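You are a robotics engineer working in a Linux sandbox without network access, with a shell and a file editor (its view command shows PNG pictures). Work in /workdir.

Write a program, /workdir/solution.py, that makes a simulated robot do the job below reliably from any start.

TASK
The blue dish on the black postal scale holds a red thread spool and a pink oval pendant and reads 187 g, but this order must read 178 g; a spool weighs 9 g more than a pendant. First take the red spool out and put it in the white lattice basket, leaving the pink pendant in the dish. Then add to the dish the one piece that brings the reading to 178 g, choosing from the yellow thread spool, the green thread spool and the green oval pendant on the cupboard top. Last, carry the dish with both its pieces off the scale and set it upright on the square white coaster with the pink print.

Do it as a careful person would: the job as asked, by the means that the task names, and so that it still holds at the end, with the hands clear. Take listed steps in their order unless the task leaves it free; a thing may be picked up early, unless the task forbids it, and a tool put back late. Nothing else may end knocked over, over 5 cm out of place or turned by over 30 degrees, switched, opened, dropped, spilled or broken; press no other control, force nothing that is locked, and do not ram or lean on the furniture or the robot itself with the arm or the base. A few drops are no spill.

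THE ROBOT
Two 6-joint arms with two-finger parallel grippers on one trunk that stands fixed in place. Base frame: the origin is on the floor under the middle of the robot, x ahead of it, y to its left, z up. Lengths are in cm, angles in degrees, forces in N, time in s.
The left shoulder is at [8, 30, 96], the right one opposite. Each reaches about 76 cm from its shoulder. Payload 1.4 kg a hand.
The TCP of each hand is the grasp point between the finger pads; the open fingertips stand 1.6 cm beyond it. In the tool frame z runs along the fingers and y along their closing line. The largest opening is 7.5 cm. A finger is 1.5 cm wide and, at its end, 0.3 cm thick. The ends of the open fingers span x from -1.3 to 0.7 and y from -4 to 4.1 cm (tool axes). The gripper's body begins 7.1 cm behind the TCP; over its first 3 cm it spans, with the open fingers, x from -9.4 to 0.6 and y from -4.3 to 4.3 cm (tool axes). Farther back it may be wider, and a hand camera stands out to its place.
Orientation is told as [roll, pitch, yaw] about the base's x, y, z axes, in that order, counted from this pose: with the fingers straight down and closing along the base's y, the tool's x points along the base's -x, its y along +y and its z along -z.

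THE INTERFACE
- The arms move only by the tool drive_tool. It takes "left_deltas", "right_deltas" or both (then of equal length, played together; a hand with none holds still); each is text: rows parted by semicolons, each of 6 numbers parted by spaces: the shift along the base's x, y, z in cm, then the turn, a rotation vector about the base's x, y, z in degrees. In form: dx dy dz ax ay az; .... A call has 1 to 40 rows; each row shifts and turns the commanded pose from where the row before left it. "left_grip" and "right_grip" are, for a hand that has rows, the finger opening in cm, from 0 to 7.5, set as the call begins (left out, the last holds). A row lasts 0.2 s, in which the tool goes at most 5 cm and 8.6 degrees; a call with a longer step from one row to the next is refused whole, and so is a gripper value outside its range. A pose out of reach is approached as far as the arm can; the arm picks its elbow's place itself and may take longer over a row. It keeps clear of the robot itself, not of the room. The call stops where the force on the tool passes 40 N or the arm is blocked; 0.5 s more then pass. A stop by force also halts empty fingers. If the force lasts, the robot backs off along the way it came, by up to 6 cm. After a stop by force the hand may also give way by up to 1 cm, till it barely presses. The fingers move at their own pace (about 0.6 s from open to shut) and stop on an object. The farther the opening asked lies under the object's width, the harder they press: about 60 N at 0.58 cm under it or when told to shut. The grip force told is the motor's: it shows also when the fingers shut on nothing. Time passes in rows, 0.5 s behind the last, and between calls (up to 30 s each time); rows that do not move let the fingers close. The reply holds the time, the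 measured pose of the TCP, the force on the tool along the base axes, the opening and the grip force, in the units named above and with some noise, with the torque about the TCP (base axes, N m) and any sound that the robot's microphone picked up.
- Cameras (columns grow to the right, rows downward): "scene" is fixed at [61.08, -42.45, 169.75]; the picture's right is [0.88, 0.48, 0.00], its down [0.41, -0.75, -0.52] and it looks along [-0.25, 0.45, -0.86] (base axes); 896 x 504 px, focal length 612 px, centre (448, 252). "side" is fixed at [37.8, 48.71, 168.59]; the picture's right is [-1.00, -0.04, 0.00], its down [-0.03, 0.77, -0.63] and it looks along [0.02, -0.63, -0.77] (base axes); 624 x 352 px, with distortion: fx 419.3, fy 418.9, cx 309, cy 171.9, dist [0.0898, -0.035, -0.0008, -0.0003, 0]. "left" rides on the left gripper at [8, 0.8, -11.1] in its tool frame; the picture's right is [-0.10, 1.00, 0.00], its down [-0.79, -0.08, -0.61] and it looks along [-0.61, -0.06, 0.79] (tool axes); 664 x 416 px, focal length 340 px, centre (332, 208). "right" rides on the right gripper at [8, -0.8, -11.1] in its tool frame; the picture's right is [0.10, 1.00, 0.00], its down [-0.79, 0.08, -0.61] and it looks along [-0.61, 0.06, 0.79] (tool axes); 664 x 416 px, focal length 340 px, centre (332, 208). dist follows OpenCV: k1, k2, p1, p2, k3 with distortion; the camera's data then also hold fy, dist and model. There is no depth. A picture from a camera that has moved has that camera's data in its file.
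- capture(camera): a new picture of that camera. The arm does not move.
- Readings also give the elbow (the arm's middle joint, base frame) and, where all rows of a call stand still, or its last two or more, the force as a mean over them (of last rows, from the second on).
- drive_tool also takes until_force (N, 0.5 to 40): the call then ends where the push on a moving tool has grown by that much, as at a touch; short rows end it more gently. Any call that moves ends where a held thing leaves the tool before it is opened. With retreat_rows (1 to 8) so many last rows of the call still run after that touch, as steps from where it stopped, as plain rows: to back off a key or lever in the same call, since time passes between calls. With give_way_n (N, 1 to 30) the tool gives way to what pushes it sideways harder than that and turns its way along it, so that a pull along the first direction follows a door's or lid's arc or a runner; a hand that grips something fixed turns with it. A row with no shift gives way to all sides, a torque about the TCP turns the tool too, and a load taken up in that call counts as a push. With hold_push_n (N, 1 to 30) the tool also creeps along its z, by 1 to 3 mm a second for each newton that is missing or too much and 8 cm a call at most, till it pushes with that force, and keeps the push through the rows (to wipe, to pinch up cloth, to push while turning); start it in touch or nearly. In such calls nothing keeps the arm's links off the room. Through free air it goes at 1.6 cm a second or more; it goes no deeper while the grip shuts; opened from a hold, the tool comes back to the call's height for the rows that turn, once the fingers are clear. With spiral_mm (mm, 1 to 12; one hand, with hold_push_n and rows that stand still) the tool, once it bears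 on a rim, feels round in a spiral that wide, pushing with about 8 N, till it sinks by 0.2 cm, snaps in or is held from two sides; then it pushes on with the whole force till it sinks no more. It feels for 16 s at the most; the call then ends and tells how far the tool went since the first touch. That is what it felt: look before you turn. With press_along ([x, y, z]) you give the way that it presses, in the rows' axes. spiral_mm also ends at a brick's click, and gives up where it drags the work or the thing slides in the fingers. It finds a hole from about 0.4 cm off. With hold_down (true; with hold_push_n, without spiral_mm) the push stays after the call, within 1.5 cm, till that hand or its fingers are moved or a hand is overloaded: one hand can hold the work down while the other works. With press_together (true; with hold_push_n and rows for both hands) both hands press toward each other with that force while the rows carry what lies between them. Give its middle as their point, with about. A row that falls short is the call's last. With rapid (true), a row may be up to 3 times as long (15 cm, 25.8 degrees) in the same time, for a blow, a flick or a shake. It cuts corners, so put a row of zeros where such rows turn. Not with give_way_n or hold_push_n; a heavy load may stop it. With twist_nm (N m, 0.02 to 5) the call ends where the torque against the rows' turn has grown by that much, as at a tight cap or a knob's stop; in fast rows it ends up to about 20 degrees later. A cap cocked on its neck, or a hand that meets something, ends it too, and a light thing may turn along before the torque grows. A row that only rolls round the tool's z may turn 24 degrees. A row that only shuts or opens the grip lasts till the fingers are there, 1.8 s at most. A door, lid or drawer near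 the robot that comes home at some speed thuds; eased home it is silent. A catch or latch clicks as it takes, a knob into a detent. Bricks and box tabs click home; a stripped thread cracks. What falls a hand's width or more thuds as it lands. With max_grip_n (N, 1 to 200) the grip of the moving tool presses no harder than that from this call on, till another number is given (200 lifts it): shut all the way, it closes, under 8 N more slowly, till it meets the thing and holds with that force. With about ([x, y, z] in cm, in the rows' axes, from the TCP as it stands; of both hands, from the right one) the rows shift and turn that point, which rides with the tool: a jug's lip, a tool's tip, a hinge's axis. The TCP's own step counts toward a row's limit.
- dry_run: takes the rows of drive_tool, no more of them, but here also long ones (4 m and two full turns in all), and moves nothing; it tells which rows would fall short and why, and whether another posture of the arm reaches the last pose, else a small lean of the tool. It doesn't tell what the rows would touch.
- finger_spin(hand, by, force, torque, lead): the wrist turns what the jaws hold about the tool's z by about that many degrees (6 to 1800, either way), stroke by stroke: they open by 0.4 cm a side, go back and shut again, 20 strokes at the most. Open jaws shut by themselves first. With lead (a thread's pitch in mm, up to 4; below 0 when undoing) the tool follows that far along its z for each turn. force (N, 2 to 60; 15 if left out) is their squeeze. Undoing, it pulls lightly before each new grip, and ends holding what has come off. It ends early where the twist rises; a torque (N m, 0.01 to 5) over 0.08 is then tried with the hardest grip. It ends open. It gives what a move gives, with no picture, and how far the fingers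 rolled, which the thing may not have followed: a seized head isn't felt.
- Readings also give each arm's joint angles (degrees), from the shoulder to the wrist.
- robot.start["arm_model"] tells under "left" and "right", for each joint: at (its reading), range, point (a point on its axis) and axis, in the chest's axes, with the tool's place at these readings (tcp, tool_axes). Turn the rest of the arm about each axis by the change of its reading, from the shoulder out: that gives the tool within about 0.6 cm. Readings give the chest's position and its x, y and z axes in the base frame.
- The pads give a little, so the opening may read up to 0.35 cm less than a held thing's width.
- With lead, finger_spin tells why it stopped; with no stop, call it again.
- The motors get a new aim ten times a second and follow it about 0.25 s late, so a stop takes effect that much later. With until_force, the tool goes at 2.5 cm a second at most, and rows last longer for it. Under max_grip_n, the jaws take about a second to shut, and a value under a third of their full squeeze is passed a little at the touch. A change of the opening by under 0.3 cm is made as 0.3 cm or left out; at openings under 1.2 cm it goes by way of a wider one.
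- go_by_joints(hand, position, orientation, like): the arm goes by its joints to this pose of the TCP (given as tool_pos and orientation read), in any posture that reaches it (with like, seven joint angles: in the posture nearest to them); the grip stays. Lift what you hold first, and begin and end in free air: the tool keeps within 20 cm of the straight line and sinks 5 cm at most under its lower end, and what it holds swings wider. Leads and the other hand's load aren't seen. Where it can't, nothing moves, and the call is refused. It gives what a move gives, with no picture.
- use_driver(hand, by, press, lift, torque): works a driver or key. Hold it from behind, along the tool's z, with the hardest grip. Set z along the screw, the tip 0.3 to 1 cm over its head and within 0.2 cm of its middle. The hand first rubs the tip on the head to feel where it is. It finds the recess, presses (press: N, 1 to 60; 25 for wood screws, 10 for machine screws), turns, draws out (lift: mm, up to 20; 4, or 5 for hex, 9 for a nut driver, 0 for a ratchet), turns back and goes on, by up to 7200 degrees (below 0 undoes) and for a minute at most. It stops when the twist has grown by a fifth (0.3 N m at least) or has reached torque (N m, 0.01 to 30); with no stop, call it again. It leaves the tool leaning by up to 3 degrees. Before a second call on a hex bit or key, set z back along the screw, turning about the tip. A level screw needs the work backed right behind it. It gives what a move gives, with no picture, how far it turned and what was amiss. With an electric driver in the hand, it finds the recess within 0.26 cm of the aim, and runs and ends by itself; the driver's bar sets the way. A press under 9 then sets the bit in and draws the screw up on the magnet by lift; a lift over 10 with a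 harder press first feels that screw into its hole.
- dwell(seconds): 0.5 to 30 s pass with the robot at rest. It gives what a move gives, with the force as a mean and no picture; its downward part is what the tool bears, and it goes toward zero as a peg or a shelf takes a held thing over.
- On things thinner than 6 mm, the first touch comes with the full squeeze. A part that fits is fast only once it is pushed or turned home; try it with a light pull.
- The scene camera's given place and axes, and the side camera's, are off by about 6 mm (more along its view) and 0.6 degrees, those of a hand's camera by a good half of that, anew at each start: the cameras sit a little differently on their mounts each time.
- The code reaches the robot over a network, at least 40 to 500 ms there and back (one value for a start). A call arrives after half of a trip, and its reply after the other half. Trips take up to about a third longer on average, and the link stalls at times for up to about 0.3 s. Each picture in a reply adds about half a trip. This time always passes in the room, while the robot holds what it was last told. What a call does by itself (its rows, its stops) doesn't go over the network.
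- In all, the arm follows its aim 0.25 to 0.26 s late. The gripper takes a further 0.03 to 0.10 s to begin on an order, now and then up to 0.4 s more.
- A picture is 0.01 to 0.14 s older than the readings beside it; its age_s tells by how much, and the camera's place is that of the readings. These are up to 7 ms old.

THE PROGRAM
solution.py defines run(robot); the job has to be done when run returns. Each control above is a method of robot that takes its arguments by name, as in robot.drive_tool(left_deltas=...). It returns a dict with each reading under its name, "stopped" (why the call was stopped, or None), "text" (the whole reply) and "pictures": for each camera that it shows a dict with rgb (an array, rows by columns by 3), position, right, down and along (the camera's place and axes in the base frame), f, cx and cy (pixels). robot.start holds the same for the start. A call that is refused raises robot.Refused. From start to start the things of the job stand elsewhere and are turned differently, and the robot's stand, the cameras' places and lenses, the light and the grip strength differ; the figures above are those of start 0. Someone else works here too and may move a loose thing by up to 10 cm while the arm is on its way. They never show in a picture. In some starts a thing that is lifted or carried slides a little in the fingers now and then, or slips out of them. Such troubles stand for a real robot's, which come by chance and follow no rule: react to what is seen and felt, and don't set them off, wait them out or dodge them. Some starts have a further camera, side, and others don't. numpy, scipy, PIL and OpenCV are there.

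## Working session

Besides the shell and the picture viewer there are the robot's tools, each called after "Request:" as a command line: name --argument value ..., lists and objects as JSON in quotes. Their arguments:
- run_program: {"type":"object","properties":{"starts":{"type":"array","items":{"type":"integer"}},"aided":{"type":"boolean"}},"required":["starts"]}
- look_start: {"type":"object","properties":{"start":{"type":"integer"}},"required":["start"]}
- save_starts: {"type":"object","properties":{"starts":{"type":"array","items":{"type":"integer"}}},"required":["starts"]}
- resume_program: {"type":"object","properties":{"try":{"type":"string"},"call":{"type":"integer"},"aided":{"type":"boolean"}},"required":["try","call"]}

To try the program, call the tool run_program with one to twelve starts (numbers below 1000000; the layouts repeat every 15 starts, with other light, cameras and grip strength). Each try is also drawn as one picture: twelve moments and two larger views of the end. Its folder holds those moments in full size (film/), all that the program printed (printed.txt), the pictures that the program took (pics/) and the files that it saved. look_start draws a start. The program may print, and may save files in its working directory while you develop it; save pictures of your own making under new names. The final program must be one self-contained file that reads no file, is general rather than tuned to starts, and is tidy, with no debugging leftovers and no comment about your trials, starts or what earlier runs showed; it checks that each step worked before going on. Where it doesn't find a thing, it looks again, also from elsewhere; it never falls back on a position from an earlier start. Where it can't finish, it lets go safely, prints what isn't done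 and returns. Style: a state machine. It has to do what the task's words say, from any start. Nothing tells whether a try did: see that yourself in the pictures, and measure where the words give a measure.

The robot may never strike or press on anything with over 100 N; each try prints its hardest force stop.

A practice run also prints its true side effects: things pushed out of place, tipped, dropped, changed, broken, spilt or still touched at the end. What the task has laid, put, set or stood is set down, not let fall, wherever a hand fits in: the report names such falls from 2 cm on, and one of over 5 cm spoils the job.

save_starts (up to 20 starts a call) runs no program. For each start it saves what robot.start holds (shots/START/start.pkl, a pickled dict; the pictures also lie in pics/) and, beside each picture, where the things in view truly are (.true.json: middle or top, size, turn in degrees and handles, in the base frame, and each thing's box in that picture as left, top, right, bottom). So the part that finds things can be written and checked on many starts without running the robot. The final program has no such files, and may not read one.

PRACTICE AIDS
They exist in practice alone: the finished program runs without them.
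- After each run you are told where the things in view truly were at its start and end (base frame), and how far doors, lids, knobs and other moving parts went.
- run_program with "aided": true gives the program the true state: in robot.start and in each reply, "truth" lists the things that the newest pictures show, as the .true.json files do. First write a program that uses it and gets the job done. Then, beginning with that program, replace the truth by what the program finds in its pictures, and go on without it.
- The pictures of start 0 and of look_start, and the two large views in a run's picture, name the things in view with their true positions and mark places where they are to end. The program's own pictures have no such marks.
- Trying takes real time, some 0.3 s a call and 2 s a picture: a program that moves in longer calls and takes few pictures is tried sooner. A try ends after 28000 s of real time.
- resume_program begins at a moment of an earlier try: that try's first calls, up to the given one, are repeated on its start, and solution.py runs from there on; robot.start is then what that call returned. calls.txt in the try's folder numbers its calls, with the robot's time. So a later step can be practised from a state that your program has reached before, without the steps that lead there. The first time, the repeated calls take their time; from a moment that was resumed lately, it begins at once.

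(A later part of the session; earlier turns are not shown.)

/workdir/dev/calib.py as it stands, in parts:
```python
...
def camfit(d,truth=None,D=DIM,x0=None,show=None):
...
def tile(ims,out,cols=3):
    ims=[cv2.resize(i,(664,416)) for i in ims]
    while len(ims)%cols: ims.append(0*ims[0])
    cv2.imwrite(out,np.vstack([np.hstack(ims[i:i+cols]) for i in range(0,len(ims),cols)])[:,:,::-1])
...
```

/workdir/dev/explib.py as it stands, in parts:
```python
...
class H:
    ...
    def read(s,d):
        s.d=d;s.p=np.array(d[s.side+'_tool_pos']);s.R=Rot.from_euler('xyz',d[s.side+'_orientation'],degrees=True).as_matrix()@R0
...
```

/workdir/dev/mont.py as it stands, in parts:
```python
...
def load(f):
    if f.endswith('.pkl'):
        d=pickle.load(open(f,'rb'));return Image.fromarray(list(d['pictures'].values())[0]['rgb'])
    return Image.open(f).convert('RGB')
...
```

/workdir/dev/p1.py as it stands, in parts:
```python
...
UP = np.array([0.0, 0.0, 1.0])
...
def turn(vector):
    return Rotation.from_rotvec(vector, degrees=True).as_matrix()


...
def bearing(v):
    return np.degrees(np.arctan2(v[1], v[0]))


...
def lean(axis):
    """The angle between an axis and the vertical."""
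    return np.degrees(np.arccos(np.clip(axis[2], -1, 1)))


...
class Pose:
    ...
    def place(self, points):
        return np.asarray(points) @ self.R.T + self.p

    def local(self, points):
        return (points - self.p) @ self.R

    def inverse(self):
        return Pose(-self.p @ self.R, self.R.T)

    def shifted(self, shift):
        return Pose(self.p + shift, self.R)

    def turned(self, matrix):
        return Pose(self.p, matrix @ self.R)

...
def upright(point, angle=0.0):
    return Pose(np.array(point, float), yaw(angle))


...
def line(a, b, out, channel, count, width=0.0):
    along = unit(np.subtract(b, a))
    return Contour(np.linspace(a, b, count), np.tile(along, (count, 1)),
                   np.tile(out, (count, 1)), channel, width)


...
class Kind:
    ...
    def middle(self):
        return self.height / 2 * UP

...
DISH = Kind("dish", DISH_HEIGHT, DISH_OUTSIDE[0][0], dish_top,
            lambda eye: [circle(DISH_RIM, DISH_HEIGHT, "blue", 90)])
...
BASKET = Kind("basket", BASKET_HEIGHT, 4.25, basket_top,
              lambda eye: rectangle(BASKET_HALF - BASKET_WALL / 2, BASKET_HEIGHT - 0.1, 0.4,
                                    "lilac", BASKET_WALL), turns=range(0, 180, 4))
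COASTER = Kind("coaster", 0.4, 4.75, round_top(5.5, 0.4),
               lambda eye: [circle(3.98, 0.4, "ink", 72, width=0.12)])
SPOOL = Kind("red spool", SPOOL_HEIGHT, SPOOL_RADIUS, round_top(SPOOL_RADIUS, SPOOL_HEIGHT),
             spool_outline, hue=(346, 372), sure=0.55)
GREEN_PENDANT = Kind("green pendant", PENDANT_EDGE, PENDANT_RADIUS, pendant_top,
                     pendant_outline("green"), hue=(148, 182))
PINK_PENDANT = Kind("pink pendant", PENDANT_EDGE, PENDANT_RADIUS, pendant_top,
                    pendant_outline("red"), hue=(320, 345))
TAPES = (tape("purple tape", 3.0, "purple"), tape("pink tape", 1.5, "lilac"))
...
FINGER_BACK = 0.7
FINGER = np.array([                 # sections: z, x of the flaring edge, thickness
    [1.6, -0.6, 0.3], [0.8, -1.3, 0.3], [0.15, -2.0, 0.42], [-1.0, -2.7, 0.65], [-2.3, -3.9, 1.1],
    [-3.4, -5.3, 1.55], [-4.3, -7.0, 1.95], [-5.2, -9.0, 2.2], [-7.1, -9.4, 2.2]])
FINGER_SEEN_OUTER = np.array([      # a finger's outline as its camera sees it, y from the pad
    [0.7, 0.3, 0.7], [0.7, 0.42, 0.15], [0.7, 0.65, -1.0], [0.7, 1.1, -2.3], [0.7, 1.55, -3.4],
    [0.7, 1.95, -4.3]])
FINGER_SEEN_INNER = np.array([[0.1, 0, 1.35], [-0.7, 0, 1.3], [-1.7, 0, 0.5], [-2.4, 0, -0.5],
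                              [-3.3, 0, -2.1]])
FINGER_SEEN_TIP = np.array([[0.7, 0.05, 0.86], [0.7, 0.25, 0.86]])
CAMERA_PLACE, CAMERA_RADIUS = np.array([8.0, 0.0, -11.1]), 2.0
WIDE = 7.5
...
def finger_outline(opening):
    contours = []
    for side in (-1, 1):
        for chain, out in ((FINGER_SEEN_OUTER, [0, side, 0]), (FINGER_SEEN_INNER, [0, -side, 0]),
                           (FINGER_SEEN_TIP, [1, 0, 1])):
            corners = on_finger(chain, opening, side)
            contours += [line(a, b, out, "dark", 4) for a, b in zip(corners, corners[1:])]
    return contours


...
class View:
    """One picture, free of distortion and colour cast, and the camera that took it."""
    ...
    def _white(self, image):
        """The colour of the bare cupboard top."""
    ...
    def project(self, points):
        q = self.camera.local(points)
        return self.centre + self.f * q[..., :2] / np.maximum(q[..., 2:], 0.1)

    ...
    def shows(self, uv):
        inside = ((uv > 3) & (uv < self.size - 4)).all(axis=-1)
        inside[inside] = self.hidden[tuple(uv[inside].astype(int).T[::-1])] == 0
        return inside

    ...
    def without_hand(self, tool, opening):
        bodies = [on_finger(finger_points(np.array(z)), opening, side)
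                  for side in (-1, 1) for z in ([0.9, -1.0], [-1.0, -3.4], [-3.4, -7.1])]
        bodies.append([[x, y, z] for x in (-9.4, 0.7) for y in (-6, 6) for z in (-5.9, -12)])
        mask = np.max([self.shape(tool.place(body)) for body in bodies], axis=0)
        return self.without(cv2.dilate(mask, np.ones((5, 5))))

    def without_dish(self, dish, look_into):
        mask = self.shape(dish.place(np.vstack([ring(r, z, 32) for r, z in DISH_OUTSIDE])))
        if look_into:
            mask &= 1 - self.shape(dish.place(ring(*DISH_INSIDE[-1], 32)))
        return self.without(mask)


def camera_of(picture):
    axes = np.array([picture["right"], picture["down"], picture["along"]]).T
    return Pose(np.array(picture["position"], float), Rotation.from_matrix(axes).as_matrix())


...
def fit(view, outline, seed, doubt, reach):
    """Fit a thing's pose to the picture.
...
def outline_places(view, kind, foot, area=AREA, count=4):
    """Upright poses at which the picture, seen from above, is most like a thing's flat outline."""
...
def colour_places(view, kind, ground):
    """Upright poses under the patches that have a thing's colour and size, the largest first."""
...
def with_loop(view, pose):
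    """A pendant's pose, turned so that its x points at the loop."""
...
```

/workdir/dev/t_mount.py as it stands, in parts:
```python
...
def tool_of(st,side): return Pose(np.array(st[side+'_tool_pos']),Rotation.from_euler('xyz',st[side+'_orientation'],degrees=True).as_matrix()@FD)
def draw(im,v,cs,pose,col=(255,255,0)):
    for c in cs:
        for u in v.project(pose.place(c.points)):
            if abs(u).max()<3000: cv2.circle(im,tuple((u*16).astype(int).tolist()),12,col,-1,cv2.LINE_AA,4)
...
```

View /workdir/pics/a.png

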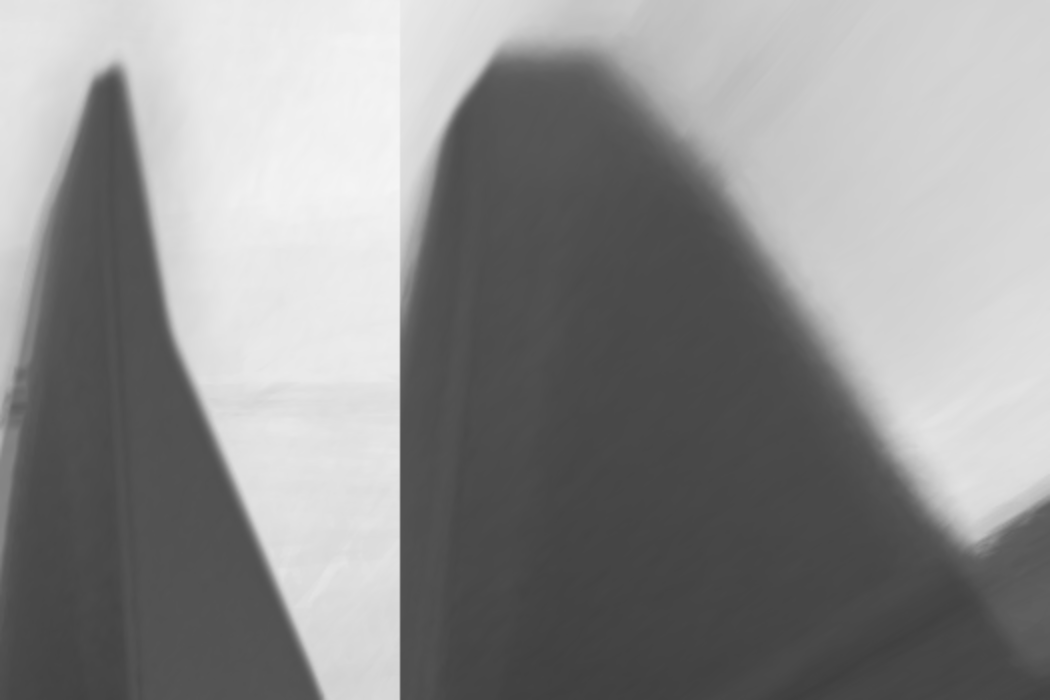

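```bash
cd /workdir; python - <<'E'
s=open('dev/p1.py').read()
a=s.index('FINGER = np.array');b=s.index('CAMERA_PLACE,')
s=s[:a]+'''FINGER = np.array([                 # sections: z, x of the flaring edge, thickness
    [1.6, -0.5, 0.3], [0.35, -1.55, 0.4], [-1.15, -2.6, 0.65], [-2.8, -3.9, 1.3], [-4.4, -7.0, 1.95],
    [-5.2, -9.0, 2.2], [-7.1, -9.4, 2.2]])
FINGER_SEEN_OUTER = np.array([      # a finger's outline as its camera sees it, y from the pad
    [0.7, 0.26, 1.0], [0.7, 0.44, 0.1], [0.7, 0.65, -1.15], [0.7, 1.3, -2.8], [0.7, 1.96, -4.4]])
FINGER_SEEN_INNER = np.array([[0.3, 0, 1.46], [-0.45, 0, 1.46], [-1.5, 0, 0.36], [-2.5, 0, -1.12],
                              [-3.4, 0, -2.57]])
FINGER_SEEN_TIP = np.array([[0.7, 0.04, 1.29], [0.7, 0.17, 1.29]])
'''+s[b:]
s=s.replace('contours += [line(a, b, out, "dark", 4) for','contours += [line(a, b, out, "dark", 5) for')
open('dev/p1.py','w').write(s)
E
python dev/t_mount2.py 2>&1| sed 's/np.float64//g' | head -2;python dev/t_mount.py | head -17
cat > dev/t_hand.py <<'E'
import sys;sys.path.insert(0,'dev')
from t_mount import *
from calib import camfit
st=pickle.load(open('shots/0/start.pkl','rb'))
told={s:tool_of(st,s).inverse()@camera_of(st['pictures'][s]) for s in('left','right')}
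T={DISH:upright([52.6,-1,86.8]),BASKET:upright([47,-21,85],90),COASTER:upright([60.9,17.8,85]),SPOOL:upright([52.2,-2.8,87.15]),GREEN_PENDANT:upright([39.8,11.46,85]),PINK_PENDANT:upright([54.07,-.15,87.15]),TAPES[0]:upright([45.8,-17.7,85.3]),TAPES[1]:upright([47.8,-23.5,85.3])}
fs=sorted(glob.glob('runs/002*/cap*t.pkl'));truth={}
for f in fs:
    for t in pickle.load(open(f,'rb'))['truth']: truth[t['name'],tuple(t['centre'])]=t
ims=[];rng=np.random.default_rng(0)
for f in fs:
    d=pickle.load(open(f,'rb'));side,pic=list(d['pictures'].items())[0]
    x=camfit(d,list(truth.values()))[0];c=camera_of(pic).shifted(x[:3]).turned(turn(x[3:]))
    v=View(pic,c).without_hand(c@told[side].inverse(),7.5);im=pic['rgb'].copy();o=[]
    for k,p in T.items():
        w=v.without_dish(T[DISH],True) if k in(SPOOL,PINK_PENDANT) else v
        if not w.shows(w.project(p.place(k.middle[None]+UP)))[0]: continue
        seeds=colour_places(w,k,lambda q:p.p[2])[:2] if k.hue else outline_places(w,k,p.p[2],p.p[:2]+np.array([[-1],[1]])*(3 if k in TAPES else 12))
        r=[r for r in[fit(w,k.outline,q,[2,2,.4,1.5,1.5,10],.7) for q in seeds] if r]
        if not r: o.append(k.name+' none');continue
        r=max(r,key=lambda r:r.merit);q=r.pose
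        if k in(GREEN_PENDANT,PINK_PENDANT): q=with_loop(w,q)
        o.append('%s %s t%.1f y%.0f %.2f/%.2f'%(k.name,q.p-p.p,lean(q.axis),bearing(q.R[:,0]),r.share,r.shown));draw(im,w,k.outline(q.local(c.p)),q)
    print(f[-13:-4],*o,sep=' | ');ims.append(im)
tile([ims[i] for i in(1,2,3,4,5,7,9,10,12)],'pics/a.png')
E
python dev/t_hand.py
```

```text
[ WARN:0@3.771] global loadsave.cpp:1063 imwrite_ Unsupported depth image for selected encoder is fallbacked to CV_8U.
mean [-0.    0.02  0.03] sd [0.26 0.24 0.32] share 0.989766081871345 0.9333333333333333
cap000_right.pkl (array([-0.06,  0.42,  0.35]), array([ 0.13, -0.16, -0.36]), np.float64(0.84))
cap001_right.pkl (array([-0.07,  0.43,  0.36]), array([ 0.28, -0.18, -0.25]), np.float64(0.7))
cap002_right.pkl (array([-0.06,  0.42,  0.36]), array([ 0.22, -0.31, -0.3 ]), np.float64(0.73))
cap003_right.pkl (array([-0.06,  0.42,  0.36]), array([ 0.25, -0.33, -0.32]), np.float64(0.93))
cap004_right.pkl (array([-0.06,  0.43,  0.35]), array([ 0.24, -0.32, -0.3 ]), np.float64(0.94))
cap005_right.pkl (array([-0.07,  0.42,  0.36]), array([ 0.22, -0.34, -0.32]), np.float64(0.87))
/cap007_left.pkl (array([ 0.14,  0.32, -0.26]), array([-0.11, -0.07,  0.14]), np.float64(0.79))
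/cap008_left.pkl (array([ 0.14,  0.32, -0.26]), array([-0.11, -0.07,  0.16]), np.float64(0.73))
/cap009_left.pkl (array([ 0.13,  0.33, -0.26]), array([-0.08, -0.05,  0.16]), np.float64(0.72))
/cap010_left.pkl (array([ 0.13,  0.32, -0.26]), array([-0.13, -0.07,  0.12]), np.float64(0.91))
/cap011_left.pkl (array([ 0.13,  0.32, -0.25]), array([-0.07, -0.1 ,  0.18]), np.float64(0.88))
/cap012_left.pkl (array([ 0.13,  0.32, -0.26]), array([-0.09, -0.07,  0.15]), np.float64(1.0))
/cap013_left.pkl (array([ 0.14,  0.32, -0.26]), array([-0.14, -0.1 ,  0.1 ]), np.float64(0.93))
/cap015_left.pkl (array([ 0.14,  0.32, -0.26]), array([-0.12, -0.02,  0.12]), np.float64(0.87))
/cap016_left.pkl (array([ 0.14,  0.31, -0.27]), array([-0.12, -0.14,  0.02]), np.float64(0.76))
/cap005_left.pkl (array([ 0.26,  0.31, -0.46]), array([ 0.05, -0.08, -0.04]), np.float64(0.41))
0 (array([ 0.13,  0.32, -0.25]), array([-0.12, -0.09,  0.14]), np.float64(0.98)) (array([-0.06,  0.42,  0.36]), array([ 0.22, -0.35, -0.32]), np.float64(1.0))
000_right | basket [ 0.01  0.03 -0.02] t0.9 y91 0.89/1.00 | green pendant [ 0.15  0.43 -0.34] t0.4 y100 0.97/0.85 | purple tape [ 0.22 -0.03 -0.16] t0.3 y-5 0.67/1.00 | pink tape [ 0.22 -0.01 -0.25] t0.8 y-3 0.92/1.00
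001_right | basket [-0.16  0.05  0.2 ] t0.9 y90 0.93/0.99 | coaster [ 0.04  0.1  -0.  ] t0.3 y0 0.55/0.76 | purple tape [ 0.24  0.09 -0.24] t0.4 y4 0.75/1.00 | pink tape [ 0.12  0.02 -0.18] t0.9 y-2 0.92/1.00
002_right | dish [-0.2  -0.26  0.06] t1.1 y0 0.80/0.61 | basket [-0.23 -0.03  0.24] t1.5 y89 0.88/0.96 | coaster [-0.25 -0.25  0.06] t0.6 y-0 0.46/1.00 | red spool [0.97 1.18 0.05] t0.5 y0 0.20/0.65 | pink pendant none | purple tape [ 0.   -0.04  0.03] t0.3 y-0 0.58/1.00 | pink tape [ 0.09 -0.07 -0.14] t0.8 y-0 0.81/1.00
003_right | dish [ 0.    0.05 -0.02] t0.3 y-0 1.00/1.00 | red spool [-0.19 -0.1   0.31] t0.8 y-0 0.82/0.90 | green pendant [ 0.06  0.22 -0.29] t0.1 y101 0.96/1.00 | pink pendant [-0.15 -0.02  0.2 ] t1.6 y-10 0.43/1.00
004_right | dish [-0.02 -0.    0.03] t0.2 y0 0.86/0.92 | red spool [-0.1  -0.04  0.17] t1.7 y0 0.78/0.81 | green pendant [ 0.02  0.25 -0.25] t0.3 y100 0.96/0.96 | pink pendant [ 0.07  0.07 -0.  ] t0.9 y20 0.33/1.00
005_right | dish [ 0.05  0.07 -0.04] t0.3 y0 0.88/0.93 | red spool [-0.07 -0.03  0.12] t1.1 y0 0.69/0.85 | pink pendant [ 0.18  0.14 -0.07] t1.0 y15 0.40/1.00
p007_left | green pendant [ 0.04 -0.04 -0.11] t0.9 y100 0.97/1.00
p008_left | green pendant [-0.01 -0.03 -0.04] t1.7 y100 0.99/1.00
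p009_left | dish [-10.6    5.21   0.17] t1.4 y0 0.57/0.59 | basket [-0.   -0.53 -0.03] t1.1 y89 0.95/0.47 | green pendant [ 0.14 -0.1  -0.19] t0.3 y100 0.86/1.00 | purple tape [ 0.13 -0.09  0.02] t0.7 y-0 0.82/0.61 | pink tape [ 1.61 -0.19  0.17] t0.8 y0 0.40/0.56
p010_left | dish [ 0.11 -0.14 -0.1 ] t0.2 y-0 0.86/0.77 | coaster [-0.35  0.02  0.35] t0.3 y0 1.00/1.00 | red spool [ 0.11 -0.14 -0.01] t1.6 y0 0.83/0.91 | pink pendant [0.02 0.03 0.12] t0.3 y25 0.92/0.50
p011_left | dish [-0.1   0.11  0.08] t0.8 y0 1.00/1.00 | basket [0.01 0.12 0.07] t0.2 y90 0.92/1.00 | coaster [-0.38 -0.08  0.37] t0.7 y0 1.00/0.71 | red spool [ 0.22 -0.22 -0.12] t1.4 y0 0.79/1.00 | pink pendant [-0.06  0.03  0.15] t0.9 y-95 0.88/1.00 | purple tape [0.03 0.08 0.14] t0.3 y0 0.72/1.00 | pink tape [ 0.14 -0.19 -0.13] t0.1 y5 1.00/1.00
p012_left | dish [-0.08  0.06  0.07] t0.8 y-0 0.99/0.83 | coaster [-0.22 -0.17  0.21] t0.4 y0 1.00/1.00 | red spool [ 0.34 -0.01 -0.08] t3.5 y0 0.80/1.00 | green pendant [ 0.01  0.06 -0.14] t0.4 y100 0.89/1.00 | pink pendant [ 0.15  0.06 -0.1 ] t1.7 y-65 0.79/1.00
p013_left | dish [-0.06  0.05  0.04] t0.6 y0 0.99/0.90 | red spool [ 0.04 -0.02  0.06] t1.2 y-0 0.67/1.00 | green pendant [-0.    0.03 -0.07] t0.5 y100 0.93/1.00 | pink pendant [ 0.08  0.03 -0.  ] t1.0 y-45 0.78/1.00
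p015_left | dish [-0.05  0.13  0.08] t1.1 y0 0.99/0.92 | basket [-0.2   0.05  0.01] t0.6 y89 0.97/0.37 | red spool [-0.04 -0.08  0.08] t0.8 y-0 0.81/0.96 | green pendant [0.07 0.04 0.17] t1.2 y0 0.90/0.54 | pink pendant [-0.09  0.17  0.38] t0.4 y-90 0.85/1.00 | purple tape [ 1.77 -3.47 -0.07] t0.8 y9 0.89/0.97 | pink tape [-0.25 -0.06 -0.11] t0.9 y0 0.78/1.00
p016_left | green pendant [0.1  0.01 0.13] t1.0 y20 0.88/0.69 | pink pendant [-0.11  0.15  0.31] t0.1 y-105 0.83/1.00
```

View /workdir/pics/a.png

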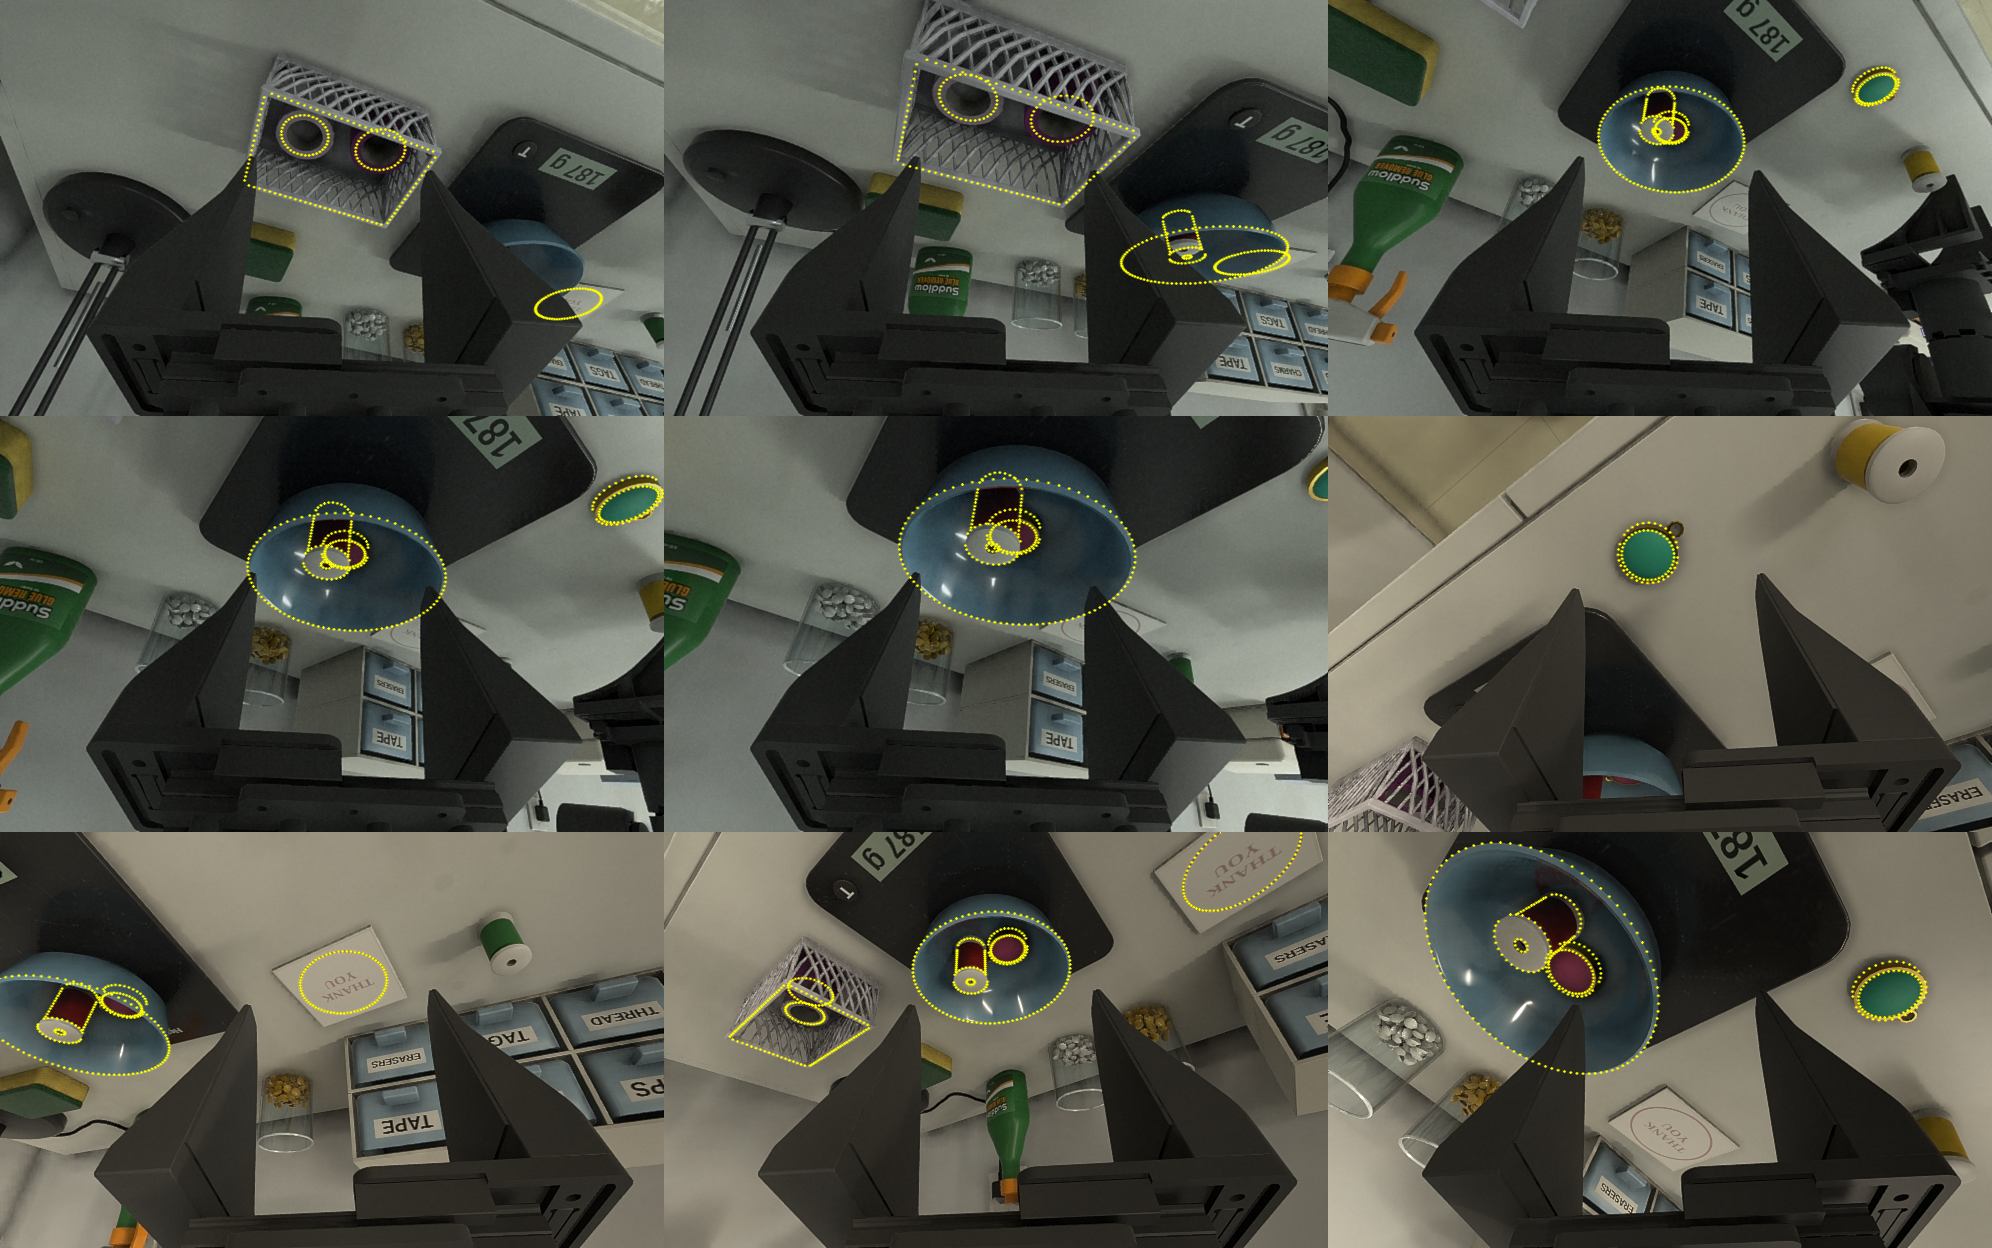

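```bash
cd /workdir; cat > /tmp/t.py <<'E'
import sys;sys.path.insert(0,'dev')
from t_mount import *
ims=[]
for s in (0,17,3):
    st=pickle.load(open(f'shots/{s}/start.pkl','rb'));pic=st['pictures']['scene'];v=View(pic)
    im=pic['rgb'].copy()
    ps=outline_places(v,DISH,86.8);print(s,[p.p for p in ps], v._white(pic['rgb'].astype(np.float32)))
    for p in ps[:1]: draw(im,v,DISH.outline(0),p)
    u=v.project(np.array([52,-5,88.])).astype(int);sl=np.s_[max(u[1]-130,0):u[1]+130,u[0]-200:u[0]+200]
    ims.append(im[sl]);b=np.clip(v.channels['blue']*200+128,0,255).astype(np.uint8);ims.append(np.dstack([b]*3)[sl])
tile([ims[i] for i in(0,2,4,1,3,5)],'pics/a.png')
E
python /tmp/t.py
```

```text
0 [array([52.4, -0.2, 86.8]), array([52.6, -1.2, 86.8]), array([40.6, 13.6, 86.8]), array([40.6, 27. , 86.8])] [125. 124. 115.]
17 [array([51.8,  5.4, 86.8]), array([52.2,  4.4, 86.8]), array([52.8,  5.4, 86.8]), array([62.6, 42.2, 86.8])] [117. 126. 133.]
3 [array([56.8, -5.8, 86.8]), array([57.2, -4.4, 86.8]), array([41. , 31.4, 86.8]), array([51.8,  0.2, 86.8])] [121. 120. 116.]
```

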